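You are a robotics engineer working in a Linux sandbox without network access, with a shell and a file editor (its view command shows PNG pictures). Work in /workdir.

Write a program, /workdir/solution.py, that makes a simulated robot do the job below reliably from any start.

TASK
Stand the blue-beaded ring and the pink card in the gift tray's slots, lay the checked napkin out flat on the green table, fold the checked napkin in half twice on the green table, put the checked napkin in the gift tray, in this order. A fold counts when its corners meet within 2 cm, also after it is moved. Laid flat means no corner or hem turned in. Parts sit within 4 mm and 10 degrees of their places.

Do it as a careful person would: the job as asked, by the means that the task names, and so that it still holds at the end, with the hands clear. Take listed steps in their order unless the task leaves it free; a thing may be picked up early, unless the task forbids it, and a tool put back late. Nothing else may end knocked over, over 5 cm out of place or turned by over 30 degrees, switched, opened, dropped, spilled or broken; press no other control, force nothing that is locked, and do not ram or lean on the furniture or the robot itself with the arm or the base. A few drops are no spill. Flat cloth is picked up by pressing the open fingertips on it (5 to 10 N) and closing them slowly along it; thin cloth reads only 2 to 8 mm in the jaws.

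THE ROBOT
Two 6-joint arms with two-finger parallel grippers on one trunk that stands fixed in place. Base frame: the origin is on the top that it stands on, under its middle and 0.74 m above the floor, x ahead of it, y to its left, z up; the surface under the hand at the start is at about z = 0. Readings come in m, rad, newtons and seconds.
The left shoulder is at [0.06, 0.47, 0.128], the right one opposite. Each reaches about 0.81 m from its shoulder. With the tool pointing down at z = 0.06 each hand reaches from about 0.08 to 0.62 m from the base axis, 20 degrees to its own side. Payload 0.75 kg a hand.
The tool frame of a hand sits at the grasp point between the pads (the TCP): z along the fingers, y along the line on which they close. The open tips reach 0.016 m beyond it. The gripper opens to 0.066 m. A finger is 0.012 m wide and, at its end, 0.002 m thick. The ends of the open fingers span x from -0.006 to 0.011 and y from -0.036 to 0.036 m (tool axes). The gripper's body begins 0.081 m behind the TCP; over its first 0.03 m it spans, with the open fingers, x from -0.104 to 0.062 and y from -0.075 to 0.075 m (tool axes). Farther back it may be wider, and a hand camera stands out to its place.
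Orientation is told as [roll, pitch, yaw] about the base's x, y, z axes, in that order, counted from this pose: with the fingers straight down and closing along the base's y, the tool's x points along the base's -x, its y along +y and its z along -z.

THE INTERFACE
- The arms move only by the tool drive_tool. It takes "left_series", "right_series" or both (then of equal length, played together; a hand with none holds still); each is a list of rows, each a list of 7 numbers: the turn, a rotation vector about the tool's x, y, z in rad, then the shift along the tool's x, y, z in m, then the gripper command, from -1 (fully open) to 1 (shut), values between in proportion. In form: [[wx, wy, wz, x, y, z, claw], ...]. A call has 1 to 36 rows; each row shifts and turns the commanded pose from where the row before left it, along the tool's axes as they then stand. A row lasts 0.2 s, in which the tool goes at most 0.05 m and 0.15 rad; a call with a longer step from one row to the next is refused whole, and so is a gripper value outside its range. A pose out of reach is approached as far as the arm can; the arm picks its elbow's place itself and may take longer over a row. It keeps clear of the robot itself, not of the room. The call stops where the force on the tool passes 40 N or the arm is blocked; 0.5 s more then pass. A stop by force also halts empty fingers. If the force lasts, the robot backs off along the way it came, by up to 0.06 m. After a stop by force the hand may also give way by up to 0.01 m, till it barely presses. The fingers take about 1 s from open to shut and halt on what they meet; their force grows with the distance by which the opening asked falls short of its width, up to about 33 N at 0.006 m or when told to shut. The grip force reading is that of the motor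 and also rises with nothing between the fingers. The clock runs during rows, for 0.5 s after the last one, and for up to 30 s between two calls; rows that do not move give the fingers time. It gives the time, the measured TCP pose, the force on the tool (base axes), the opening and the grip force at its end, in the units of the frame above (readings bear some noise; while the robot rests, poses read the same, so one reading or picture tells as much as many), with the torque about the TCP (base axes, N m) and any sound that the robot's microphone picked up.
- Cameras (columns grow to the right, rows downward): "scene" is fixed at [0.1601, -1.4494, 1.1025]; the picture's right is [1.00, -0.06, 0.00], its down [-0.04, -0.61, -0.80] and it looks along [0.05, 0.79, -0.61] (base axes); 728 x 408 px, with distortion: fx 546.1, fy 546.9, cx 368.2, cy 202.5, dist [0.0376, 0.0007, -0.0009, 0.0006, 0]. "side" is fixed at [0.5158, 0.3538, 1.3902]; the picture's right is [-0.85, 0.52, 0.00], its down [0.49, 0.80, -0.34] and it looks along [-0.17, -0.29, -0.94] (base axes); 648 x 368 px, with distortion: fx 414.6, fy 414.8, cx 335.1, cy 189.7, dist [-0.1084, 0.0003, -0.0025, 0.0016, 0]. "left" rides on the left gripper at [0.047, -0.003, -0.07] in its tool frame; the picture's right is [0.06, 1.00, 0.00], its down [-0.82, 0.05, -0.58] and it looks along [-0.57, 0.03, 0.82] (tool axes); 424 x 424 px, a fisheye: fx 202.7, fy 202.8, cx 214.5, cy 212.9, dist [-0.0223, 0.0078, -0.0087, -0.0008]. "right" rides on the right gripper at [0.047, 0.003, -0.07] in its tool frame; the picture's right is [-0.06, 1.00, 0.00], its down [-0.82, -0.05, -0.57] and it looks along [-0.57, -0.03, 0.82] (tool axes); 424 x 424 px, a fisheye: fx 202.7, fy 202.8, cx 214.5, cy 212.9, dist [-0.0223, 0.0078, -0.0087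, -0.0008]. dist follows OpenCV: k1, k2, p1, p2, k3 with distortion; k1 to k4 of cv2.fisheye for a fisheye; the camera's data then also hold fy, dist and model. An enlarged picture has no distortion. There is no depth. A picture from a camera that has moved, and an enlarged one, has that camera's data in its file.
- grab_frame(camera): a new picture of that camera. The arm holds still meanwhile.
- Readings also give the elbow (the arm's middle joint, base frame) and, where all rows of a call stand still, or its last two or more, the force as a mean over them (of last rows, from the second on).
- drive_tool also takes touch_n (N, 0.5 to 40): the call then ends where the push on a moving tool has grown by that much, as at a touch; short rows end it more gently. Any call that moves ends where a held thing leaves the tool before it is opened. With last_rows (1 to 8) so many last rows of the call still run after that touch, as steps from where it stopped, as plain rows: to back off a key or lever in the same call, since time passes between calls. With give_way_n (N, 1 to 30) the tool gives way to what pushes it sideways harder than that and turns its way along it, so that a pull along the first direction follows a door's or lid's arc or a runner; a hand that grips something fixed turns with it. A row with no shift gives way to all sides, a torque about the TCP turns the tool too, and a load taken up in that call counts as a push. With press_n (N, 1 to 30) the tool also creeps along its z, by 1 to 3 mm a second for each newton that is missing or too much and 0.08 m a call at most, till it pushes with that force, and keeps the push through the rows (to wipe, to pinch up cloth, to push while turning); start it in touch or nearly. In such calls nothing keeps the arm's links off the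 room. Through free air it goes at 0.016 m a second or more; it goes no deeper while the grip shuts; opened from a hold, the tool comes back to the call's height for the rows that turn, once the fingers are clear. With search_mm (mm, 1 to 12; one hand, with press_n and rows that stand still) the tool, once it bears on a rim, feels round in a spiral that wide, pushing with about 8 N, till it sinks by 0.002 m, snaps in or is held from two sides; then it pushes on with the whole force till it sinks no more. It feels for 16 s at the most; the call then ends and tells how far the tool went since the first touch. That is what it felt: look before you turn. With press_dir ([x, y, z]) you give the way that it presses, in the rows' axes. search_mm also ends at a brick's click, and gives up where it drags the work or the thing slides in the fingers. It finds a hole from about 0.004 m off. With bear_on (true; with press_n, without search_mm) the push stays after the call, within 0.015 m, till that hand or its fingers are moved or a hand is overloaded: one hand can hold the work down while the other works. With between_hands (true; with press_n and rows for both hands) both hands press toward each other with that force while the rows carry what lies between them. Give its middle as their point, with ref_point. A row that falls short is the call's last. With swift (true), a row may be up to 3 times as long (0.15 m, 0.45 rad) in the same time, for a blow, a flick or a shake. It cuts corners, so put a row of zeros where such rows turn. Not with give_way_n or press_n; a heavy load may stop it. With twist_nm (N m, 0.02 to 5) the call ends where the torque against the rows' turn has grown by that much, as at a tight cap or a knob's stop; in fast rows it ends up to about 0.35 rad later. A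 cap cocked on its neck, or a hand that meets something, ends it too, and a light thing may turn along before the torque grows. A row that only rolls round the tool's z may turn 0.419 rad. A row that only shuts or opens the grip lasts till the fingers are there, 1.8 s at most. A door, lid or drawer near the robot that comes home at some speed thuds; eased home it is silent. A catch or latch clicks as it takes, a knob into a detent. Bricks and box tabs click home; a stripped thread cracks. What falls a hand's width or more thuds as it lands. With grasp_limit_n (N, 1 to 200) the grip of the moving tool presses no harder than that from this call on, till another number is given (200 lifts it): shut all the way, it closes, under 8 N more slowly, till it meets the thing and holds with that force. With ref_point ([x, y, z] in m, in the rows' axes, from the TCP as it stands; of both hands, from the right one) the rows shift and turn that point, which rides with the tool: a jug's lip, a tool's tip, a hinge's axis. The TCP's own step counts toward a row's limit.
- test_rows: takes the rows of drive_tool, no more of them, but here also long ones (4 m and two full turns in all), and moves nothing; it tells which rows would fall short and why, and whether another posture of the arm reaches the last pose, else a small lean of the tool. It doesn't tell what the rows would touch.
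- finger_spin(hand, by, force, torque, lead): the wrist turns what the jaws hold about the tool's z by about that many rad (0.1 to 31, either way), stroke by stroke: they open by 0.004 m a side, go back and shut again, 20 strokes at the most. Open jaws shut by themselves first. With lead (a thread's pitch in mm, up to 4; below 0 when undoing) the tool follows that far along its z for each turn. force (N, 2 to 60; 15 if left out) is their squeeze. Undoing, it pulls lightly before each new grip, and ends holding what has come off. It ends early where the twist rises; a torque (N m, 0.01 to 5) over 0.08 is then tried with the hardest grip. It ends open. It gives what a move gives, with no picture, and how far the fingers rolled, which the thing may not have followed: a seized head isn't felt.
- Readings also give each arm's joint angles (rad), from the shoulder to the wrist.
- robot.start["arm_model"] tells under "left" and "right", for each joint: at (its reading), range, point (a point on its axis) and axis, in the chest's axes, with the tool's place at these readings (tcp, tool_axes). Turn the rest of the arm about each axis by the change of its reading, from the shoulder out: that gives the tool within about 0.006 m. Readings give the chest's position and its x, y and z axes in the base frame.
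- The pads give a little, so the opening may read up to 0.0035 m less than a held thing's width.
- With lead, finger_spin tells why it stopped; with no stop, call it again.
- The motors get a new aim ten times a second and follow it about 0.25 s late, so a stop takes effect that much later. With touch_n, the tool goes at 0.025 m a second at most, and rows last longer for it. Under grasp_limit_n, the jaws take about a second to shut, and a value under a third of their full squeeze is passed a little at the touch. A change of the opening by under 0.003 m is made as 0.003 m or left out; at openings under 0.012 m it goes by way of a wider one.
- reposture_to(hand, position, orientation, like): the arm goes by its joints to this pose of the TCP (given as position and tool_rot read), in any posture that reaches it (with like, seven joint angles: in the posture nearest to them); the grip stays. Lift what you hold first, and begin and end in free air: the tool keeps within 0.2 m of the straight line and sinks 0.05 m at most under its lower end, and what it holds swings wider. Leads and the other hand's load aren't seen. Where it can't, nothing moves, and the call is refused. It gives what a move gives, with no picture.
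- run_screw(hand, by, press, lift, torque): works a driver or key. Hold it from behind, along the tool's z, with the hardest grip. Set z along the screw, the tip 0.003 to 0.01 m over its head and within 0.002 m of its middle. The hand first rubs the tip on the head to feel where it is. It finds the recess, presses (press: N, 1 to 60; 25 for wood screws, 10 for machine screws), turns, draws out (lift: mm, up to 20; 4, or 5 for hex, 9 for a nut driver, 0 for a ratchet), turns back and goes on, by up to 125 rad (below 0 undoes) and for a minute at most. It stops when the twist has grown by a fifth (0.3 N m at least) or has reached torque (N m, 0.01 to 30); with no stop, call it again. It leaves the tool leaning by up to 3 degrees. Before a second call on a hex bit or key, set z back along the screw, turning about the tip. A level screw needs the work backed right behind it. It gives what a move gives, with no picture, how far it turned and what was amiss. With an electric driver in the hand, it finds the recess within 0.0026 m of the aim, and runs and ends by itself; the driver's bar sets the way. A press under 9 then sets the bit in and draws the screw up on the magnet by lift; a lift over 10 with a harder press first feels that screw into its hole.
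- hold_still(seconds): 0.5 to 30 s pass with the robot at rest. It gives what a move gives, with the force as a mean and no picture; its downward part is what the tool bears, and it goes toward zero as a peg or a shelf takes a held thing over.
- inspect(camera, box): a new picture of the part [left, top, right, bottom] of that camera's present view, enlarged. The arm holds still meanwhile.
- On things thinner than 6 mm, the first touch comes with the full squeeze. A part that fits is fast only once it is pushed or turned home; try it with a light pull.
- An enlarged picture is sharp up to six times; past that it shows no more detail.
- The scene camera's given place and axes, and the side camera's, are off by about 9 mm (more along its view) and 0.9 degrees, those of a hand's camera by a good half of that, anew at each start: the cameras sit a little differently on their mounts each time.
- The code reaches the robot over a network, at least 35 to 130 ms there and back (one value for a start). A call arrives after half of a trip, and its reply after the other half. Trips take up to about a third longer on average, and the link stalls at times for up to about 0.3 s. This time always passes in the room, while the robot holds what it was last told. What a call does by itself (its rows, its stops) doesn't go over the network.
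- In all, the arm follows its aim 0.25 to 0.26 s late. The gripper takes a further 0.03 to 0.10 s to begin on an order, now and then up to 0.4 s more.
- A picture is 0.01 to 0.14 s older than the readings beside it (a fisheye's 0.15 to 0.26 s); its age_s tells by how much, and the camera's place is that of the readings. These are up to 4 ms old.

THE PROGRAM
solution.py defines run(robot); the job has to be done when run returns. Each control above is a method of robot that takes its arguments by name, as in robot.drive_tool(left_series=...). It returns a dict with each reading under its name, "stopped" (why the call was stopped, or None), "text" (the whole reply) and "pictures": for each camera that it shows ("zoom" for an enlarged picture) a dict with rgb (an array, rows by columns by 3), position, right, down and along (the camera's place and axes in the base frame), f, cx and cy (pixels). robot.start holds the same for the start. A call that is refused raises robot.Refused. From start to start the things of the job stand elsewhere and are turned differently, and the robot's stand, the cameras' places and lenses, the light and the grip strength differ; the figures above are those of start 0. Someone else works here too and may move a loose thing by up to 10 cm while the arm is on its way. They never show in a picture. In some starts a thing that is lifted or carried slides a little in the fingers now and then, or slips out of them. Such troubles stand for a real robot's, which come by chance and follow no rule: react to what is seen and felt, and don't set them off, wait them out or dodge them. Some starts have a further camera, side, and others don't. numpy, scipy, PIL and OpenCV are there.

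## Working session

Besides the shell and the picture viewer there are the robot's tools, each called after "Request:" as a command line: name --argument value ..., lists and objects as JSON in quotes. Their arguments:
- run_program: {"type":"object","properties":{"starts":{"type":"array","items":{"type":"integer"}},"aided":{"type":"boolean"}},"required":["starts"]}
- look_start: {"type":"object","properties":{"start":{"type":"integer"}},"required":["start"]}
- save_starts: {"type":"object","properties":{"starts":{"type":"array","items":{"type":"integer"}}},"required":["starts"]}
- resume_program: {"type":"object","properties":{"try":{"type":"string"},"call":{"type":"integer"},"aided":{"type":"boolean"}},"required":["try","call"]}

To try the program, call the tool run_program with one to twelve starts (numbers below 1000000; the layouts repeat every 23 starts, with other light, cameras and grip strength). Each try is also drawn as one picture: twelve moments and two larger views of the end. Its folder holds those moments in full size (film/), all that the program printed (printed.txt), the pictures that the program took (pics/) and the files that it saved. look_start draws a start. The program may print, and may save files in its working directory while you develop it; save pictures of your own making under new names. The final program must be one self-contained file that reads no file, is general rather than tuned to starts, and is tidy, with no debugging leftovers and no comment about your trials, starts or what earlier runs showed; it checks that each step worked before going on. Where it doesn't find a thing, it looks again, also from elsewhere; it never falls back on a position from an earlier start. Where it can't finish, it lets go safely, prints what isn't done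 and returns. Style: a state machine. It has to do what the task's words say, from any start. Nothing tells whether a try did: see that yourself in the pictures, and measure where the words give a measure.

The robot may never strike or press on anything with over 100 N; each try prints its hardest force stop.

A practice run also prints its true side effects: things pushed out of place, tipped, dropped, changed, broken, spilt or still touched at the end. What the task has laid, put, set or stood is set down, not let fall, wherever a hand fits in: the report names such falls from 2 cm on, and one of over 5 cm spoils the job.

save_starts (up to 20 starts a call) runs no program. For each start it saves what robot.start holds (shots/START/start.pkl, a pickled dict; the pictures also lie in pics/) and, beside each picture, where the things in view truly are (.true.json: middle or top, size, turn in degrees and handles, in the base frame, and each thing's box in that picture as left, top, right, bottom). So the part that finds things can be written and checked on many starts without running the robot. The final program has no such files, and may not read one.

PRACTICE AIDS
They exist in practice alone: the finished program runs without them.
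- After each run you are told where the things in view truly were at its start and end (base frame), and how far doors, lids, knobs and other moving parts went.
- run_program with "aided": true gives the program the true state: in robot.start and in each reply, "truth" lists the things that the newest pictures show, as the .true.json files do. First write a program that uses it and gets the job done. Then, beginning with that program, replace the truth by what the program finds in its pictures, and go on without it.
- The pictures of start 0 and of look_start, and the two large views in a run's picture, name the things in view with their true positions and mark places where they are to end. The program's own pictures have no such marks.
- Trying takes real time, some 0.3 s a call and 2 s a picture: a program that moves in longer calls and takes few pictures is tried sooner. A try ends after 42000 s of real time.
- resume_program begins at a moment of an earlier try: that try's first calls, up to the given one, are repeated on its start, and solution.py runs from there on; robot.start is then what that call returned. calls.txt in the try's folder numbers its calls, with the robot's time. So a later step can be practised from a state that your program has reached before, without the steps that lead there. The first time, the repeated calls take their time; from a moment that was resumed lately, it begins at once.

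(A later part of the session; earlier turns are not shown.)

```bash
cd /workdir && cat src/e_body.py src/c_picture.py
```

```text
from d_calib import *

# ---------------------------------------------------------------------------- motion

ROW_SHIFT, ROW_TURN, ROWS = 0.032, 0.11, 36     # longest row that is planned, and rows in a call

Box = namedtuple("Box", "centre yaw size top")
Choice = namedtuple("Choice", "cost pose q")


class Stopped(Trouble):
    """The robot ended a move early."""


class Room:
    """What the arms have to keep clear of. Walls may rise from the table's far and left edges."""

    def __init__(self):
        self.table = np.array([0.0, 0.72, 0.57, 0.07, 0.6])
        self.boxes = {"mast": Box(np.zeros(3), 0.0, (0.1, 0.1), 1.0)}

    def distance(self, points, skip=()):
        """How far points are from the walls and the things on the table."""
        gaps = [self.table[1 + k] - 0.005 - points @ heading(self.table[0] + k * np.pi / 2) for k in (0, 1)]
        for name, box in self.boxes.items():
            if name not in skip:
                local = (points - at_height(box.centre, 0)) @ rot(box.yaw * Z)
                beyond = np.abs(local) - [box.size[0] / 2, box.size[1] / 2, box.top]
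                gaps.append(norm(np.maximum(beyond, 0)) + np.minimum(beyond.max(-1), 0))
        return np.min(gaps, axis=0)

    def clearance(self, arm, q):
        centres, radii = arm.balls(q)
        return (np.minimum(self.distance(centres), centres[:, 2]) - radii).min()


class Body:
    """Moves both arms by poses that the hands truly are to have, and takes pictures."""

    def __init__(self, robot):
        self.robot = robot
        self.left, self.right = self.arms = [Arm(robot.start, name) for name in ("left", "right")]
        self.room = Room()
        self.greens = {}

    def other(self, arm):
        return self.right if arm is self.left else self.left

    def note(self, reply):
        for arm in self.arms:
            arm.read(reply)
        return reply

    def synchronise(self, arm):
        """Make the arm's commanded pose known, by sending it to where it is."""
        p, R = arm.reading
        turn = Rotation.from_matrix(R @ DOWN).as_euler("xyz")
        arm.take_reading_as_command()
        self.note(self.robot.reposture_to(hand=arm.name, position=(p - R @ TIP).tolist(),
                                          orientation=turn.tolist(), like=np.insert(arm.q, 2, 0.0).tolist()))

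    def ranked(self, arm, poses, costs=None):
        """Those poses that the arm has reach and room for, with their cost and joint angles, easiest first."""
        choices = []
        for pose, cost in zip(poses, np.zeros(len(poses)) if costs is None else costs):
            q = arm.solve(pose)
            room = -1 if q is None else self.room.clearance(arm, q)
            if room > 0.003:
                cost += (np.exp(-room / 0.015) + np.exp(-arm.margin(q) / 0.15) + 0.5 * (1 + pose.R[2, 2])
                         + 0.05 * norm(q - arm.goal) + 0.03 * q[5] ** 2)
                choices.append(Choice(cost, pose, q))
        return sorted(choices, key=lambda choice: choice.cost)

    def play(self, tracks, free=True, **options):
        """Run tracks, each a list of joint angles and openings; a short one waits at its end."""
        length = max(len(track) for track in tracks.values())
        for first in range(0, length, ROWS):
            rows = range(first, min(first + ROWS, length))
            series = {arm.name + "_series": [arm.row_to(*track[min(i, len(track) - 1)]) for i in rows]
                      for arm, track in tracks.items()}
            reply = self.note(self.robot.drive_tool(**series, **options))
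            if reply["stopped"] or "approached as far as" in reply["text"]:
                for arm in self.arms:
                    arm.take_reading_as_command()
                raise Stopped(reply["stopped"] or "a row fell short")
        for arm in tracks if free else ():
            arm.learn()

    @staticmethod
    def rows_between(a, b, step=ROW_SHIFT):
        return int(max(1, np.ceil(norm(b.p - a.p) / step), np.ceil(norm(rotvec(b.R @ a.R.T)) / ROW_TURN)))

    def plan(self, paths, starts, step=ROW_SHIFT):
        """Joint angles, row by row, that take the hands in straight lines through equally long lists of poses."""
        corners = {arm: [arm.pose_at(starts[arm])] + list(path) for arm, path in paths.items()}
        counts = [max(self.rows_between(*corner[k:k + 2], step) for corner in corners.values())
                  for k in range(min(len(path) for path in paths.values()))]
        plans = {}
        for arm, corner in corners.items():
            q, plans[arm] = starts[arm], []
            least = min(0.0, self.room.clearance(arm, q) - 0.002)
            for k, count in enumerate(counts):
                for pose in (blend(*corner[k:k + 2], (i + 1) / count) for i in range(count)):
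                    q = arm.solve(pose, q)
                    if q is None or self.room.clearance(arm, q) < least:
                        raise Trouble(f"the {arm.name} hand can't pass {np.round(pose.p, 3)}")
                    plans[arm].append(q)
        return plans

    def follow(self, paths, step=ROW_SHIFT, widths=None, rest=0, **options):
        plans = self.plan(paths, {arm: arm.goal for arm in paths}, step)
        self.play({arm: [(q, (widths or {}).get(arm, arm.width)) for q in plan + plan[-1:] * rest]
                   for arm, plan in plans.items()}, **options)

    def move(self, poses, **options):
        self.follow({arm: [pose] for arm, pose in poses.items()}, **options)

    def swing(self, postures, widths=None, rest=0):
        """Take the arms to these joint angles, each joint at an even pace."""
        count = 1
        for arm, q in postures.items():
            way = [arm.pose_at(arm.goal + (q - arm.goal) * t) for t in np.linspace(0, 1, 11)]
            pace = max(max(norm(b.p - a.p) / ROW_SHIFT, norm(rotvec(b.R @ a.R.T)) / ROW_TURN)
                       for a, b in zip(way, way[1:]))
            count = max(count, int(np.ceil(10 * pace)))
        self.play({arm: [(arm.goal + (q - arm.goal) * min(1, (i + 1) / count), (widths or {}).get(arm, arm.width))
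                         for i in range(count + rest)] for arm, q in postures.items()})

    def settle(self, poses, tolerance=0.001, tries=3):
        """Move in free air, and correct till the fingertips are within a tolerance."""
        for _ in range(tries):
            poses = {arm: pose for arm, pose in poses.items() if norm(arm.pose.p - pose.p) > tolerance}
            if poses:
                self.move(poses, rest=1)

    def bear_down(self, poses, force):
        """From just above, bring the fingertips down on what lies at these poses and press on it."""
        for arm in poses:
            arm.push = -force * Z
        self.move(poses, step=0.008, rest=1, free=False)
        for _ in range(5):
            off = [arm for arm in poses if not -0.0015 < arm.pose.p[2] - arm.aim.p[2] < 0.0025]
            if not off:
                return
            for arm in off:
                arm.goal = arm.invert(shifted(arm.chain(arm.goal)[0], (arm.pose.p - arm.aim.p) * Z), arm.goal)[0]
            self.play({arm: [(arm.goal, arm.width)] * 2 for arm in off}, free=False)
        raise Trouble("the fingertips found nothing to bear on")

    def grip(self, widths, pace=None, **options):
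        """Set the openings; with a pace, by about so much in each row."""
        count = 1 if pace is None else max(1, int(max(abs(w - arm.width) for arm, w in widths.items()) / pace))
        self.play({arm: [(arm.goal + 0.0003 * ((count - 1 - i) % 2), arm.width + (w - arm.width) * (i + 1) / count)
                         for i in range(count)] for arm, w in widths.items()}, free=False, **options)

    def look(self, arm):
        data = self.robot.grab_frame(camera=arm.name)["pictures"][arm.name]
        return Picture(arm, data, self.greens.get(arm))

    def zoom(self, arm, point, radius):
        """An enlarged picture of a ball around a point."""
        view = View(self.robot.start["pictures"][arm.name], arm.camera_at(arm.q))
        half = view.focal[0] * np.arctan2(radius, norm(point - view.p))
        box = np.clip(view.project(point) + [[-half], [half]], 0, 2 * view.centre.min())
        data = self.robot.inspect(camera=arm.name, box=[int(v) for v in box.ravel()])["pictures"]["zoom"]
        return Picture(arm, data, self.greens.get(arm))


# Tips' x, y (toward the arm's own side) and z, the tool's yaw (inward) and lean, and the lean's bearing.
SURVEY = {"left": [(0.38, 0.33, 0.24, 0.3, 0.0, 0.3), (0.33, 0.34, 0.18, -0.9, 0.0, 0.0),
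                   (0.36, 0.25, 0.16, 0.9, -0.3, 0.9), (0.30, 0.22, 0.20, 2.3, -0.1, 0.9),
                   (0.24, 0.12, 0.17, 2.6, 0.2, 2.0), (0.33, 0.00, 0.20, 1.5, 0.35, 1.2),
                   (0.42, -0.08, 0.15, 1.3, 0.75, 1.0), (0.27, -0.12, 0.16, 1.0, 0.7, 1.2)],
          "right": [(0.36, 0.16, 0.22, 0.9, 0.3, 0.9), (0.27, 0.14, 0.17, 2.4, 0.0, 0.9),
                    (0.26, 0.36, 0.24, 0.0, -0.2, 0.5), (0.38, 0.30, 0.14, -0.7, 0.0, 0.0),
                    (0.31, 0.32, 0.17, 0.9, -0.35, 0.6), (0.45, 0.36, 0.19, 0.1, -0.1, 0.3),
                    (0.33, 0.42, 0.20, -1.4, 0.2, -0.8), (0.42, 0.42, 0.13, 2.0, 0.3, 1.5)]}


def survey(body):
    """Pictures of the table from a round of postures."""
    pictures = []
    for stop in zip(*(SURVEY[arm.name] for arm in body.arms)):
        postures = {}
        for arm, (x, y, z, yaw, lean, toward) in zip(body.arms, stop):
            postures[arm] = arm.solve(Pose(np.array([x, arm.side * y, z]),
                                           attitude(-arm.side * yaw, lean, -arm.side * toward)))
        body.swing(postures, widths={arm: OPEN for arm in body.arms}, rest=1)
        pictures += [body.look(arm) for arm in body.arms]
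    return pictures
from b_arm import *

# ---------------------------------------------------------------------------- pictures


class View:
    """A hand camera's lens at a pose: maps between points and pixels."""

    def __init__(self, data, pose):
        self.p, self.R = pose
        self.focal = np.array([data["f"], data.get("fy", data["f"])])
        self.centre = np.array([data["cx"], data["cy"]])
        self.fisheye = data["dist"] if data.get("model") == "fisheye" else None

    def stretch(self, angle):
        k, a = self.fisheye, np.minimum(angle * angle, 1.7)
        return 1 + a * (k[0] + a * (k[1] + a * (k[2] + a * k[3])))

    def project(self, points):
        c = (np.asarray(points, float) - self.p) @ self.R
        if self.fisheye is None:
            return c[..., :2] / np.maximum(c[..., 2:], 1e-6) * self.focal + self.centre
        angle = np.arctan2(norm(c[..., :2]), c[..., 2])
        return unit(c[..., :2]) * (angle * self.stretch(angle))[..., None] * self.focal + self.centre

    def rays(self, pixels):
        xy = (np.asarray(pixels, float) - self.centre) / self.focal
        if self.fisheye is None:
            return unit(np.concatenate([xy, np.ones_like(xy[..., :1])], -1)) @ self.R.T
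        angle = radius = norm(xy)
        for _ in range(8):
            angle = radius / self.stretch(angle)
        return np.concatenate([unit(xy) * np.sin(angle)[..., None], np.cos(angle)[..., None]], -1) @ self.R.T

    def on_level(self, pixels, z):
        """Where the pixels' rays meet the level z; far away for rays that miss it."""
        rays = self.rays(pixels)
        return self.p + rays * ((z - self.p[2]) / np.minimum(rays[..., 2], -1e-3))[..., None]


class Picture:
    """A hand camera's picture, its colours told relative to the green of the table."""

    def __init__(self, arm, data, green=None):
        self.arm, self.data, self.width = arm, data, arm.gap
        self.q = arm.joints_of(compose(camera_pose(data), inverse(arm.mount)), arm.q)
        rgb = ndimage.gaussian_filter(data["rgb"].astype(np.float32), (0.7, 0.7, 0)) + 2
        self.green = table_green(rgb) if green is None else green
        self.rgb = rgb / self.green.astype(np.float32)
        self.light = self.rgb[..., 1]
        self.red = np.log(self.rgb[..., 0] / self.light)
        self.blue = np.log(self.rgb[..., 2] / self.light)

    def view(self, errors=None):
        return View(self.data, self.arm.camera_at(self.q, errors))

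    def view_from_tool(self, errors=None):
        return View(self.data, self.arm.mount_with(self.arm.errors if errors is None else errors))

    def shows(self, pixels):
        height, width = self.light.shape
        inside = (pixels > 3).all(-1) & (pixels < [width - 4, height - 4]).all(-1)
        if self.data.get("model") == "fisheye":
            inside &= norm(pixels - [self.data["cx"], self.data["cy"]]) < 0.485 * width
        return inside


def table_green(rgb):
    rgb = rgb[::3, ::3].reshape(-1, 3)
    red, blue = np.log(rgb[:, 0] / rgb[:, 1]), np.log(rgb[:, 2] / rgb[:, 1])
    green = (rgb[:, 1] > 70) & (blue < -0.1) & (blue > -0.48) & (red > -0.25) & (red < -0.45 * blue - 0.1)
    return np.median(rgb[green if green.any() else slice(None)], axis=0)


def sample(image, pixels):
    return ndimage.map_coordinates(image, [pixels[..., 1], pixels[..., 0]], order=1, mode="nearest")


def pixels_of(mask):
    return np.argwhere(mask)[:, ::-1].astype(float)


def blobs(mask, least):
    """The connected parts of a mask with at least so many pixels, largest first."""
    labels, count = ndimage.label(mask)
    sizes = np.bincount(labels.ravel(), minlength=count + 1)[1:]
    return [labels == i + 1 for i in np.argsort(-sizes) if sizes[i] >= least]


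Outline = namedtuple("Outline", "points along outward")


def straight_outline(a, b, outward, count, trim=0.08):
    t = np.linspace(trim, 1 - trim, count)[:, None]
    return Outline(a + (b - a) * t, np.tile(unit(b - a), (count, 1)), np.tile(outward, (count, 1)))


def joined(outlines):
    return Outline(*(np.concatenate(part) for part in zip(*outlines)))


Edges = namedtuple("Edges", "pixels normals step")


def find_edges(view, outline, image, reach):
    """Next to each point of an outline, the place where the image rises most steeply outward."""
    start = view.project(outline.points)
    along = unit(view.project(outline.points + 1e-4 * outline.along) - start)
    normals = along[:, ::-1] * [-1, 1]
    normals *= np.sign(((view.project(outline.points + 1e-4 * outline.outward) - start) * normals).sum(1))[:, None]
    offsets = np.arange(-reach - 4, reach + 4.01, 0.5)
    profile = sample(image, start[:, None] + normals[:, None] * offsets[:, None])
    rise = profile[:, 6:] - profile[:, :-6]
    rows, best = np.arange(len(start))[:, None], np.argmax(rise[:, 5:-5], axis=1)[:, None] + 5
    around = np.arange(-5, 6)
    weights = np.maximum(rise[rows, best + around] - rise[rows, best] / 2, 0)
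    offset = offsets[best[:, 0] + 3] + 0.5 * (weights @ around) / np.maximum(weights.sum(1), 1e-9)
    return Edges(start + normals * offset[:, None], normals, rise[rows, best][:, 0])


def edge_misses(view, points, edges):
    return ((view.project(points) - edges.pixels) * edges.normals).sum(1)


def tempered(misses, tolerance):
    """Misses scaled down where they are far beyond a tolerance, so that strays count little in a fit."""
    return np.sign(misses) * tolerance * np.sqrt(np.log1p((misses / tolerance) ** 2))
```

```bash
cd /workdir && cat src/f_map.py src/g_cloth.py solution.py
```

```text
from e_body import *

# ---------------------------------------------------------------------------- the napkin, seen from above


def in_sight(picture, points):
    """Which points lie in a picture and are hidden neither by its hand's fingers nor by its body."""
    hand, camera = picture.arm.pose_at(picture.q), picture.view_from_tool().p
    rays = unit((points - hand.p) @ hand.R - camera)
    free = picture.shows(picture.view().project(points)) & (rays[..., 2] > 0.35)
    for mirror in (np.array([1, 1, 1]), np.array([1, -1, 1])):
        front, outer, back, inner = ((np.array(p) + Y * picture.width / 2) * mirror - camera for p in (
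            [0.005, 0.001, 0.001], [0.018, 0.02, -0.041], [-0.005, 0.0, 0.0], [-0.02, 0.003, -0.046]))
        sides = unit([np.cross(outer, front), np.cross(front, back), np.cross(back, inner)]) * mirror[1]
        free &= (rays @ sides.T).max(-1) > 0.025
    return free


Corner = namedtuple("Corner", "p outward angle true")


class TopView:
    """The napkin as several pictures show it, laid onto a grid at the height of a level."""

    CELL = 0.002

    def __init__(self, pictures, room, level=0.002, centre=(0.37, 0.05), size=(0.8, 1.2), skip=()):
        self.origin = at_height(np.asarray(centre[:2]) - np.asarray(size) / 2, level)
        cells = np.moveaxis(np.indices((np.array(size) / self.CELL).astype(int))[::-1], 0, -1)
        points = self.points(cells)
        total, cloth, weave = np.zeros(cells.shape[:2]), np.zeros(cells.shape[:2]), np.zeros(cells.shape[:2], complex)
        self.rgb = np.zeros(cells.shape[:2] + (3,))
        for picture in pictures:
            view = picture.view()
            pixels = view.project(points)
            free = in_sight(picture, points)
            weight = np.minimum(ndimage.distance_transform_edt(free) / 10, 1) ** 2
            weight *= (view.p[2] / norm(points - view.p)) ** 4 / norm(points - view.p) ** 2
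            blue, red = sample(picture.blue, pixels), sample(picture.red, pixels)
            slope = ndimage.sobel(blue - red, 1) + 1j * ndimage.sobel(blue - red, 0)
            total += weight
            cloth += weight * np.clip(blue / 0.14, 0, 1) * (red < 0.3)
            weave += weight * slope ** 4 / np.maximum(np.abs(slope), 0.2) ** 4
            self.rgb += weight[..., None] * np.stack([sample(picture.rgb[..., k], pixels) for k in range(3)], -1)
        self.seen = total > 0.02
        total = np.maximum(total, 1e-9)
        self.rgb /= total[..., None]
        self.weave = weave / total
        self.open = room.distance(points, skip) > 0.002
        self.bare = self.seen & (cloth / total < 0.5)
        cloth = ndimage.binary_opening(self.seen & self.open & (cloth / total >= 0.5))
        found = blobs(ndimage.binary_fill_holes(cloth), 100)
        self.mask = max(found, key=lambda blob: np.abs(self.weave[blob]).sum()) if found else np.zeros_like(cloth)
        self.area = self.mask.sum() * self.CELL ** 2

    def points(self, cells):
        return self.origin + self.CELL * np.concatenate([cells[..., ::-1], 0 * cells[..., :1]], -1)

    def cells(self, points):
        return (np.asarray(points) - self.origin)[..., 1::-1] / self.CELL

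    def outline(self, step=0.002):
        """Evenly spaced points round the napkin, counter-clockwise."""
        fine = cv2.resize(ndimage.gaussian_filter(self.mask.astype(np.float32), 0.7), None, fx=3, fy=3) > 0.5
        contour = max(cv2.findContours(fine.astype(np.uint8), cv2.RETR_EXTERNAL, cv2.CHAIN_APPROX_NONE)[0], key=len)
        points = ndimage.gaussian_filter1d(self.points((contour[:, 0] - 1) / 3), 2, axis=0, mode="wrap")
        along = np.r_[0, np.cumsum(norm(np.diff(points, axis=0)))]
        return np.array([np.interp(np.arange(0, along[-1], step), along, c) for c in points.T]).T

    def grain(self, point, radius=0.018):
        """Bearing of the checks round a point, up to quarter turns, and how plain it is."""
        near = self.mask & (norm(self.points(np.moveaxis(np.indices(self.mask.shape)[::-1], 0, -1)) - point) < radius)
        weave = self.weave[near]
        return -np.angle(weave.sum()) / 4, abs(weave.sum()) / max(np.abs(weave).sum(), 1e-9)

    def corners(self, span=0.026):
        """The outline's convex corners; true ones are square, with both sides along the checks."""
        outline = self.outline()
        count = int(span / 0.002)
        back, on = (unit(np.roll(outline, k * count, 0) - np.roll(outline, k * 2, 0)) for k in (1, -1))
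        turn = np.arctan2(np.cross(-back, on)[:, 2], (-back * on).sum(1))
        corners = []
        for i in np.flatnonzero((turn > 0.5) & (turn == ndimage.maximum_filter1d(turn, count, mode="wrap"))):
            sides = [fit_line(outline[(i + k * np.arange(3, count + 1)) % len(outline)]) for k in (-1, 1)]
            (a, u), (b, v) = sides
            p = a + u * np.cross(b - a, v)[2] / np.cross(u, v)[2]
            p = p if norm(p - outline[i]) < 0.008 else outline[i]
            angle = np.arccos(np.clip(u @ v, -1, 1))
            grain, plain = self.grain(p + 0.022 * unit(u + v))
            askew = max(abs(wrap(bearing(side) - grain, np.pi / 2)) for side in (u, v))
            around = outline[(i + np.arange(-count, count + 1)) % len(outline)]
            if sample(ndimage.binary_dilation(self.bare, iterations=2), self.cells(around)).all():
                corners.append(Corner(p, -unit(u + v), angle, abs(angle - np.pi / 2) < 0.35 and askew < 0.25 and plain > 0.5))
        return corners


def fit_line(points):
    """A point on the line through these points, and its direction from the first toward the last."""
    direction = np.linalg.svd(points - points.mean(0))[2][0]
    return points.mean(0), direction * np.sign(direction @ (points[-1] - points[0]))
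from f_map import *

# ---------------------------------------------------------------------------- handling the napkin

SIDE = 0.34                 # of the napkin
BITE, BITE_WIDTH = 0.026, 0.036     # how far inside a corner it is pinched, and the jaws' opening for that
HOVER = 0.09


def overview(body, centre):
    """Look at the table round a point with both hands."""
    postures = {}
    for arm in body.arms:
        poses, costs = [], []
        for out, aside, z in itertools.product((0, 0.05, 0.1, 0.17, 0.25, 0.35), (0.14, 0.2), (0.3, 0.34)):
            near = at_height(centre, z) + arm.side * aside * Y
            tip = near + out * unit(at_height(arm.shoulder - near, 0))
            aim = at_height(centre, 0) + arm.side * 0.05 * Y - tip
            poses.append(Pose(tip, attitude(bearing(tip - arm.shoulder), np.arctan2(norm(aim[:2]), z), bearing(aim))))
            costs.append(2 * norm(aim[:2]))
        postures[arm] = body.ranked(arm, poses, costs)[0].q
    body.swing(postures, widths={arm: OPEN for arm in body.arms}, rest=1)
    return [body.look(arm) for arm in body.arms]


def pinch_choices(body, arm, corner, bite=BITE, askew=(0, 0.3, -0.3, 0.6, -0.6)):
    """Poses that pinch a corner across its middle line, both fingertips level."""
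    tip = corner.p - bite * corner.outward
    ways = [(bearing(corner.outward) + half + turn, lean, abs(turn)) for half in (0, np.pi) for turn in askew
            for lean in np.arange(-0.75, 0.76, 0.15) * np.sign(np.cos(bearing(corner.outward) + half + turn - bearing(tip - arm.shoulder)))
            if lean * np.cos(bearing(corner.outward) + half + turn - bearing(tip - arm.shoulder)) > -1e-6 or norm((tip - arm.shoulder)[:2]) < 0.45]
    return body.ranked(arm, [Pose(tip, attitude(yaw, lean)) for yaw, lean, _ in ways], [0.5 * w[2] for w in ways])


def hovering(arm, pose, height=HOVER):
    above = shifted(pose, height * Z)
    return above if arm.solve(above) is not None else arm.upright(above.p, yaw_of(pose.R))


def pinch(body, poses, width=BITE_WIDTH, force=5):
    """Pinch the cloth up at these poses; tells whether every hand has got it."""
    body.swing({arm: arm.solve(hovering(arm, pose)) for arm, pose in poses.items()}, widths=dict.fromkeys(poses, width))
    body.move({arm: shifted(pose, 0.02 * Z) for arm, pose in poses.items()}, rest=1)
    body.bear_down(poses, force)
    print(' press', [((a.pose.p - P.p) * 1e3).round(1).tolist() for a, P in poses.items()], [a.force[2] for a in poses])
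    body.grip(dict.fromkeys(poses, 0.0), pace=0.006)
    print(' shut', [a.gap for a in poses])
    for arm in poses:
        arm.push = np.zeros(3)
    return all(arm.gap > 0.0007 for arm in poses)


def let_go(body, arms, width=BITE_WIDTH):
    body.grip(dict.fromkeys(arms, width), pace=0.012)
    body.move({arm: hovering(arm, arm.aim) for arm in arms})


def carried(ways, spacing=0.08):
    """Upright poses along equally long lists of points and yaws, one list for each arm."""
    paths = {arm: [] for arm in ways}
    for k in range(len(next(iter(ways.values()))) - 1):
        count = int(max(norm(way[k + 1][0] - way[k][0]) for way in ways.values()) / spacing) + 1
        for arm, way in ways.items():
            (a, u), (b, v) = way[k:k + 2]
            paths[arm] += [arm.upright(a + (b - a) * t, u + (v - u) * t) for t in np.arange(1, count + 1) / count]
    return paths


def trail_way(body, arm, pose, outward):
    """Points and yaws that lift the napkin by one corner and trail it out across the middle of the table."""
    best = None
    for x, y, angle in itertools.product(np.arange(0.48, 0.6, 0.02), np.arange(0.14, 0.3, 0.02), (0.8, 0.95, 1.1)):
        end, along = np.array([x, arm.side * y, 0.008]), heading(arm.side * angle)
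        covered = end - np.outer([0, 0.15, 0.15, 0.32, 0.32, 0.42], along) + np.outer(
            [0, 0.06, -0.06, 0.11, -0.11, 0], np.cross(Z, along))
        cost = (20 * max(0.02 - body.room.distance(covered).min(), 0) + max(norm((end - arm.shoulder)[:2]) - 0.5, 0)
                + max(norm((end - 0.32 * along - body.other(arm).shoulder)[:2]) - 0.5, 0)
                + 3 * max(norm((end - 0.38 * along - arm.shoulder)[:2]) - 0.62, 0))
        if best is None or cost < best[0]:
            best = cost, end, along
    _, end, along = best
    yaw = yaw_of(pose.R)
    last = yaw + wrap(bearing(along) - bearing(outward))
    top = at_height(end - 0.38 * along, 0.44)
    over = at_height(pose.p - 0.1 * outward, 0.3)
    return [(pose.p, yaw), (over, yaw), (at_height((over + top) / 2, 0.5) + 0.04 * X, (yaw + last) / 2), (top, last),
            (at_height(end - 0.2 * along, 0.2), last), (at_height(end - 0.05 * along, 0.04), last), (end, last)]


def spread_place(body):
    """The middle of a free square that both hands reach with ease."""
    x, y = np.meshgrid(np.arange(0.3, 0.56, 0.005), np.arange(-0.1, 0.1, 0.005))
    centres = np.c_[x.ravel(), y.ravel(), np.zeros(x.size)]
    square = np.array(list(itertools.product(*[np.linspace(-SIDE / 2, SIDE / 2, 13)] * 2, [0.0])))
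    room = body.room.distance(centres[:, None] + square).min(1)
    cost = 30 * np.maximum(0.012 - room, 0) + 2 * np.maximum(0.035 - room, 0) + norm(centres - [0.36, 0, 0])
    return centres[np.argmin(cost)]


def spread_ways(body, poses, middle):
    """Points and yaws that lift the napkin between both hands and lay it down behind them."""
    left, right = (poses[arm].p for arm in body.arms)
    turn = wrap(np.pi / 2 - bearing(left - right))
    toward = np.sign(np.cross(middle - right, left - right)[2]) * X
    half, place = norm(left - right) / 2, spread_place(body)
    edge = place - (SIDE / 2 - 0.02) * toward
    top = np.clip(edge[0] + (SIDE + 0.06) * toward[0], 0.2, 0.66)
    run = np.array([top - edge[0], 0, 0])
    start = (left + right) / 2
    middles = [start, at_height(start, 0.14), at_height(edge + run, SIDE + 0.02), at_height(edge + 0.75 * run, SIDE - 0.06),
               at_height(edge + 0.12 * run, 0.035), at_height(edge, 0.006)]
    middles[1:3] = [middles[1], (middles[1] + middles[2]) / 2 + 0.05 * Z, middles[2]]
    turns = turn * np.array([0, 0.2, 0.6, 1, 1, 1, 1])
    return {arm: [(m + arm.side * half * heading(bearing(left - right) + t), yaw_of(poses[arm].R) + t)
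                  for m, t in zip(middles, turns)] for arm in body.arms}


def plan_trail(body, corners):
    for corner in corners:
        for arm in sorted(body.arms, key=lambda arm: norm(corner.p - arm.shoulder)):
            for choice in pinch_choices(body, arm, corner)[:6]:
                path = carried({arm: trail_way(body, arm, choice.pose, corner.outward)})
                try:
                    body.plan(path, {arm: choice.q}, 0.08)
                    return {arm: choice.pose}, path
                except Trouble as t:
                    print(' no trail', t)
    raise Trouble("no corner of the napkin is within reach")


def plan_spread(body, pair, middle):
    options = []
    for ends in (pair, pair[::-1]):
        turn = abs(wrap(np.pi / 2 - bearing(ends[0].p - ends[1].p)))
        if turn < 1.9:
            choices = [pinch_choices(body, arm, corner)[:4] for arm, corner in zip(body.arms, ends)]
            options += [(a.cost + b.cost + 0.3 * turn, a, b) for a, b in itertools.product(*choices)]
    for _, *choices in sorted(options, key=lambda option: option[0])[:8]:
        poses = {arm: choice.pose for arm, choice in zip(body.arms, choices)}
        paths = carried(spread_ways(body, poses, middle))
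        try:
            body.plan(paths, {arm: choice.q for arm, choice in zip(body.arms, choices)}, 0.08)
            return poses, paths
        except Trouble as t:
            print(' no spread', t)
    return None


def corner_pairs(top):
    """Pairs of corners to spread the napkin by, best first."""
    cloth, pairs = top.points(pixels_of(top.mask)), []
    for a, b in itertools.combinations(top.corners(), 2):
        length = norm(a.p - b.p)
        beside = np.cross(unit(b.p - a.p), cloth - a.p)[:, 2]
        beyond = min((beside > 0).mean(), (beside < 0).mean())
        if 0.75 * SIDE < length < 1.16 * SIDE:
            cost = (8 * abs(length / SIDE - 1) + 4 * beyond + sum(0.5 * abs(c.angle - np.pi / 2) - c.true for c in (a, b)))
            pairs.append((cost, (a, b)))
    return sorted(pairs, key=lambda pair: pair[0])
import sys; sys.path.insert(0,'/workdir/dev')
from aided import *
@guarded
def run(robot):
    d,b,pics,tray=boot(robot); L,R=b.arms
    d.save('calib',(pics,tray))
    centre=at_height(d.truth['checked napkin']['centre'],0); fresh=True
    for it in range(5):
        tv=logged(d,b,f'it{it}',overview(b,centre))
        centre=tv.points(pixels_of(tv.mask)).mean(0); corners=tv.corners()
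        print('area',round(tv.area,4),[(c.p[:2].round(3).tolist(),int(np.degrees(c.angle)),bool(c.true)) for c in corners])
        d.save(f'it{it}',(tv.area,centre))
        if d.truth['checked napkin']['lies_open']>0.97 or it==4: break
        plan=None
        for cost,pair in corner_pairs(tv)[:3] if it else []:
            plan=plan_spread(b,pair,centre); print('pair',round(cost,2),[c.p[:2].round(3).tolist() for c in pair],plan is not None)
            if plan: break
        poses,paths=plan or plan_trail(b,sorted(corners,key=lambda c:-norm(c.p-centre)+0.03*c.angle-0.05*c.true))
        if pinch(b,poses):
            try:
                n=len(paths[list(paths)[0]])//2
                b.follow(paths,step=0.03,rest=1); print(' carried',[a.gap for a in poses]); nap(d,'held')
            except Stopped as e: print('stopped',e)
            centre=spread_place(b) if plan else np.array([0.42,0.05,0])
        let_go(b,poses)
    pickle.dump(d.moves,open('moves.pkl','wb'))
```

```bash
cd /workdir && cat src/d_calib.py dev/harness.py dev/aided.py dev/brief.sh
```

```text
from c_picture import *

# ---------------------------------------------------------------------------- calibration

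TRAY_SIZE = np.array([0.300, 0.250])        # its first side runs from the napkin's bed to the slots
TRAY_RIM = 0.0285                           # height of the rounded rim's outline


def finger_outline(width):
    """Edges of both fingers as their own camera sees them, in the tool frame."""
    edges = [([0.0085, 0.0026, 0.0163], [0.0170, 0.0198, -0.025], [0, 1, 1], 8, 0.1),
             ([0.0085, 0.0001, 0.0163], [-0.0011, 0.0001, 0.0163], [0, -1, 1], 4, 0.25),
             ([-0.0011, 0.0001, 0.0163], [-0.0180, 0.0047, -0.030], [-1, -1, 0], 10, 0.1)]
    return joined(straight_outline((a - TIP + Y * width / 2) * mirror, (b - TIP + Y * width / 2) * mirror,
                                   mirror * outward, count, trim)
                  for mirror in (np.array([1, 1, 1]), np.array([1, -1, 1]))
                  for a, b, outward, count, trim in edges)


def fit_camera_to_fingers(pictures):
    """Shift an arm's camera till the fingers lie where its pictures show them; returns their edges."""
    first, arm = pictures[0], pictures[0].arm
    backlit = np.minimum(np.percentile([p.light for p in pictures], 80, axis=0), 0.7)
    outline = finger_outline(first.width)
    blurred = ndimage.gaussian_filter(backlit, 2.0)
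    view = first.view_from_tool(np.zeros_like(arm.errors))
    steps = np.arange(-0.018, 0.0181, 0.0015)
    shifts = np.array(list(itertools.product(steps, repeat=3)))[:, None]
    contrast = sum(sign * sample(blurred, view.project(outline.points + sign * 0.0012 * outline.outward - shifts))
                   for sign in (1, -1))
    arm.errors[11:14] = shifts[np.argmax(contrast.sum(1)), 0]
    for reach in (5, 2):
        edges = find_edges(first.view_from_tool(), outline, backlit, reach)

        def misses(mount):
            view = first.view_from_tool(np.r_[arm.errors[:11], mount])
            return np.r_[edge_misses(view, outline.points, edges) / 0.2, mount / Arm.SPREAD[11:]]

        arm.errors[11:] = least_squares(misses, arm.errors[11:], loss="soft_l1", x_scale=0.005).x
    return first, outline.points, edges


def table_outline(table):
    """The table's four edges; table holds its yaw and how far each edge lies along its normal."""
    normals = [heading(table[0] + k * np.pi / 2) for k in range(4)]
    corners = [normals[k] * table[1 + k] + normals[k - 1] * table[1 + (k - 1) % 4] for k in range(4)]
    return joined(straight_outline(corners[k], corners[(k + 1) % 4], normals[k], 40, 0.02) for k in range(4))


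def tray_outline(tray):
    """The tray's rim; tray holds its x, y and yaw. Outward is away from the table's green."""
    corners = rectangle(tray, tray[2], TRAY_SIZE + 0.0008, TRAY_RIM)
    return joined(straight_outline(corners[k], corners[(k + 1) % 4], heading(tray[2] + (k + 1) * np.pi / 2), 16)
                  for k in range(4))


def green_edges(picture, outline, reach):
    """Edges where the table's green ends, and which of them are clearly seen."""
    view = picture.view()
    edges = find_edges(view, outline, picture.red, reach)
    near = edges.pixels[:, None] + edges.normals[:, None] * np.arange(-4, 5)[:, None]
    clear = (edges.step > 0.05) & (sample(picture.light, near).min(1) > 0.42) & picture.shows(edges.pixels)
    clear &= (np.abs(sample(picture.red, near[:, 0])) < 0.04) & (np.abs(sample(picture.blue, near[:, 0])) < 0.05)
    return edges, clear


def tray_edges(picture, tray, reach):
    outline = tray_outline(tray)
    edges, clear = green_edges(picture, outline, reach)
    return edges, clear & (((picture.view().p - outline.points) * outline.outward).sum(1) > 0.01)


def is_table(picture):
    return (np.abs(picture.red) < 0.05) & (np.abs(picture.blue) < 0.06) & (picture.light > 0.3)


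def is_navy(picture):
    return (picture.blue > 0.6) & (picture.light < 0.7) & (picture.light > 0.15)


def is_pink(picture):
    return (picture.red > 0.65) & (picture.blue > 0.3) & (picture.light > 0.2)


def guess_table(pictures):
    """Rough edges of the table, from how far its green reaches in the pictures."""
    seen = [p.view().on_level(pixels_of(ndimage.binary_erosion(is_table(p), iterations=2))[::5], 0)
            for p in pictures]
    table = [0.0]
    for k in range(4):
        normal = heading(k * np.pi / 2)
        reaches = []
        for picture, points in zip(pictures, seen):
            camera = picture.view().p
            points = points[norm(points - camera) < 3 * camera[2]]
            if len(points) > 100:
                reaches.append(np.percentile(points @ normal, 99.7))
        table.append(np.sort(reaches)[-2:].mean())
    return np.array(table)


def guess_tray(pictures):
    """Rough x, y and yaw of the tray, from the picture that shows its two slotted blocks best."""
    best, tray = 0, None
    for picture in pictures:
        view = picture.view()
        found = [[view.on_level(pixels_of(blob), 0.03) for blob in blobs(mask, 60)[:4]]
                 for mask in (is_navy(picture), is_pink(picture))]
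        for navy, pink in itertools.product(*found):
            areas = [cv2.contourArea(cv2.convexHull(block[:, :2].astype(np.float32))) for block in (navy, pink)]
            a, b = navy.mean(0), pink.mean(0)
            score = min(len(navy), len(pink)) / (0.1 + abs(norm(a - b) - 0.115) / 0.01)
            if 0.08 < norm(a - b) < 0.15 and min(areas) > 0.002 and max(areas) < 0.007 and score > best:
                yaw = bearing(a - b) - np.pi / 2
                best, tray = score, np.r_[((a + b) / 2 - 0.122 * heading(yaw))[:2], yaw]
    return tray


def calibrate(arms, pictures, tray):
    """Fit the arms' errors, the table's edges and the tray's place to the pictures.

    Returns the table, the tray and the typical miss in pixels."""
    fingers = [fit_camera_to_fingers([p for p in pictures if p.arm is arm]) for arm in arms]
    size = len(Arm.SPREAD)
    x = np.r_[np.concatenate([arm.errors for arm in arms]), guess_table(pictures), tray]
    prior = np.r_[np.zeros(2 * size), x[2 * size:]]
    spread = np.r_[Arm.SPREAD, Arm.SPREAD, [0.1] * 8]

    def split(x):
        return {arms[0]: x[:size], arms[1]: x[size:2 * size]}, x[2 * size:-3], x[-3:]

    def misses(x):
        errors, table, tray = split(x)
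        points = np.r_[table_outline(table).points, tray_outline(tray).points]
        parts = [edge_misses(p.view(errors[p.arm]), points[clear], edges) / 0.5 for p, clear, edges in seen]
        parts += [edge_misses(p.view_from_tool(errors[p.arm]), tips, edges) / 0.15 for p, tips, edges in fingers]
        return np.r_[tempered(np.concatenate(parts), tolerance), (x - prior) / spread]

    for reach, tolerance in ((24, 8), (14, 4), (7, 2), (3, 1), (2, 1)):
        errors, table, tray = split(x)
        seen = []
        for picture in pictures:
            found, clear = zip(green_edges(picture, table_outline(table), reach), tray_edges(picture, tray, reach))
            clear = np.concatenate(clear)
            seen.append((picture, clear, Edges(*(np.concatenate(part)[clear] for part in zip(*found)))))
        fit = least_squares(misses, x, x_scale=spread, max_nfev=6)
        x = fit.x
        errors, table, tray = split(x)
        for arm in arms:
            arm.errors = errors[arm].copy()
    count = sum(clear.sum() for _, clear, _ in seen)
    return table, tray, 0.5 * np.median(np.abs(fit.fun[:count]))
import sys,os,time,pickle,glob
sys.path.insert(0,'/workdir/src')
import numpy as np
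np.set_printoptions(precision=4,suppress=True,linewidth=200)
class Dev:
    """logs calls; keeps the newest truth"""
    def __init__(s,robot,base=0):
        s._r=robot; s.start=robot.start; s.Refused=robot.Refused; s.n=base; s.truth={}; s.body=None; s.moves=[]; s.t=robot.start.get('t',0); s.t0=time.time()
        s._truth(robot.start)
    def _truth(s,r):
        for t in r.get('truth') or []: s.truth[t['name']+('_top' if 'top' in t else '')]=t
    def __getattr__(s,name):
        f=getattr(s._r,name)
        def call(**k):
            r=f(**k); s.n+=1; s._truth(r); s.t=r.get('t',s.t)
            if name=='drive_tool' and s.body:
                s.moves.append({a.name:dict(goal=a.goal,way=a.way,bias=a.bias.copy(),cmd=a.command,q=np.array(r[a.name+'_joint angles'])[a.JOINTS],F=r[a.name+'_force'],moved=a.name+'_series' in k,rows=len(k.get(a.name+'_series',[]))) for a in s.body.arms})
            if 'text' in r and name not in('grab_frame','inspect'):
                std=('t','position','tool_rot','force','moment','grip_width','gripper_force','joint angles','elbow','chest position','chest axes','mean force','stops so far','hardest press of base, trunk or arm so far')
                ex=[l for l in r['text'].split('\n') if l and l.split(':')[0].replace('left_','').replace('right_','') not in std and 'joints allow' not in l]
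                if ex: print('   !!',s.n,ex)
            return r
        return call
    def save(s,name,obj):
        b=s.body; b.robot=None
        pickle.dump((s.n,s.start,s.truth,b,obj),open(name+'.pkl','wb')); b.robot=s
        print('CHECKPOINT',name,'call',s.n,'t',s.t,'real',round(time.time()-s.t0))
def begin(robot):
    sys.stdout=open('out.txt','w',buffering=1)
    return Dev(robot)
def resume(robot,path):
    d=begin(robot); d.n,d.start,T,d.body,obj=pickle.load(open(path,'rb')); d.truth={**T,**d.truth}; d.body.robot=d
    return d,d.body,obj
def film(d,tag,cams=('side','scene'),at=None,half=0.25):
    import cv2
    from cam import Cam
    for c in cams:
        if c not in d.start['pictures']: continue
        C=Cam(d.start['pictures'][c]); at=np.array([0.35,0.05,0.1] if at is None else at); u=C.proj(at); h=C.f[0]*half/np.linalg.norm(at-C.p); H,W=C.rgb.shape[:2]
        box=[int(max(0,u[0]-h*1.2)),int(max(0,u[1]-h)),int(min(W,u[0]+h*1.2)),int(min(H,u[1]+h))]
        im=d.inspect(camera=c,box=box)['pictures']['zoom']['rgb']
        os.makedirs('v',exist_ok=True); cv2.imwrite(f'v/{d.n:03d}_{tag}_{c}.png',im[...,::-1])
def keep(d,tag,pic):
    import cv2
    os.makedirs('v',exist_ok=True); cv2.imwrite(f'v/{d.n:03d}_{tag}_{pic.arm.name}.png',pic.data['rgb'][...,::-1])
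from harness import *
from e_body import *
def room_from_truth(b,d):
    for k in ('blue-beaded ring','pink card','ring block','card stand','gift tray'):
        t=d.truth.get(k)
        if t: b.room.boxes[k]=Box(np.array(t['centre']),np.radians(t['yaw']),t['size'][:2],t['foot_top_z'][1])
def boot(robot):
    d=begin(robot); b=d.body=Body(d)
    fake=type(robot).__name__=='Fake'
    if fake: robot.body=b; sys.stdout=sys.__stdout__
    for a in b.arms: b.synchronise(a)
    pics=survey(b)
    if fake:
        t=d.truth['green table_top']['top']; table=np.array([0,0.745,t[1]+0.62,0.08,0.62-t[1]]); tray=np.r_[d.truth['gift tray']['centre'][:2],0]; m=0
    else:
        tray=guess_tray(pics); table,tray,m=calibrate(b.arms,pics,tray)
    for a in b.arms: b.greens[a]=np.median([p.green for p in pics if p.arm is a],0)
    b.room.table=table; room_from_truth(b,d)
    print(table,tray,m)
    return d,b,pics,tray
def nap(d,tag=''):
    t=d.truth['checked napkin']; print(tag,'t',d.t,'call',d.n,'real',round(time.time()-d.t0),t.get('own_corners'),t.get('lies_open'),t.get('top_z'))
    return np.array(t['own_corners']),np.array(t['centre'])
from g_cloth import *
def draw(tv,truth=None,marks=(),crop=0.27):
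    im=np.clip(tv.rgb*[140,160,125],0,255).astype(np.uint8)[...,::-1]; im=cv2.resize(im,None,fx=2,fy=2)
    u=lambda p: tuple(int(round(v)) for v in tv.cells(p)*2+0.5)
    if tv.area:
        o=tv.outline()
        for p in o[::2]: cv2.circle(im,u(p),0,(0,255,255),-1)
        for c in tv.corners():
            col=(0,0,255) if c.true else (0,0,0); cv2.line(im,u(c.p),u(c.p+0.02*c.outward),col,2)
            cv2.putText(im,str(int(np.degrees(c.angle))),u(c.p+0.025*c.outward),0,0.4,col,1)
        mid=u((o.min(0)+o.max(0))/2)
    else: mid=(im.shape[1]//2,im.shape[0]//2)
    for i,p in enumerate([] if truth is None else truth): cv2.circle(im,u(p),5,(255,0,255),1); cv2.putText(im,str(i),u(p),0,0.45,(255,0,255),1)
    for p in marks: cv2.drawMarker(im,u(p),(0,140,255),0,12,2)
    h=int(crop*1000); return cv2.getRectSubPix(im,(2*h,2*h),mid)[::-1,::-1].copy() if 0 else cv2.getRectSubPix(im,(2*h,2*h),mid)

def logged(d,b,tag,pics,marks=(),**k):
    tv=TopView(pics,b.room,**k); C,c=nap(d,tag) if 'own_corners' in d.truth['checked napkin'] else (None,None)
    os.makedirs('v',exist_ok=True); cv2.imwrite(f'v/{d.n:03d}_{tag}_top.png',draw(tv,C,marks))
    b.robot=None; pickle.dump((b,[(p.arm.name,p.data,p.q,p.width) for p in pics],C),open(f'v/{d.n:03d}_{tag}.pkl','wb')); b.robot=d
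    return tv
def load_view(f):
    b,P,C=pickle.load(open(f,'rb')); pics=[]
    for name,data,q,w in P:
        a=getattr(b,name); a.q=q; a.gap=w; pics.append(Picture(a,data,b.greens[a]))
    return b,pics,C
def guarded(go):
    def run(robot):
        try: go(robot)
        except Exception:
            import traceback; traceback.print_exc(file=sys.stdout)
    return run
def startno():
    import re; m=re.search(r'start(\d+)',os.getcwd()); return int(m.group(1)) if m else 0
#!/bin/bash
# brief.sh RUN : compact log of each start
for d in $(ls -dv /workdir/runs/$1_start*); do echo "== ${d##*start}: $(grep -v '^area\|^CHECK\|^\[\|^  File\|^    \|^Traceback' $d/out.txt | sed 's/np.float64//g; s/array//g; s/[][(),]//g; s/  */ /g; s/^\(it[0-9]\|held\) t \([0-9.]*\) call.* \([0-9.]*\) [0-9.]*$/\1 t\2 open\3/' | uniq | cut -c1-${2:-110} | tr '\n' '|')"; done
```

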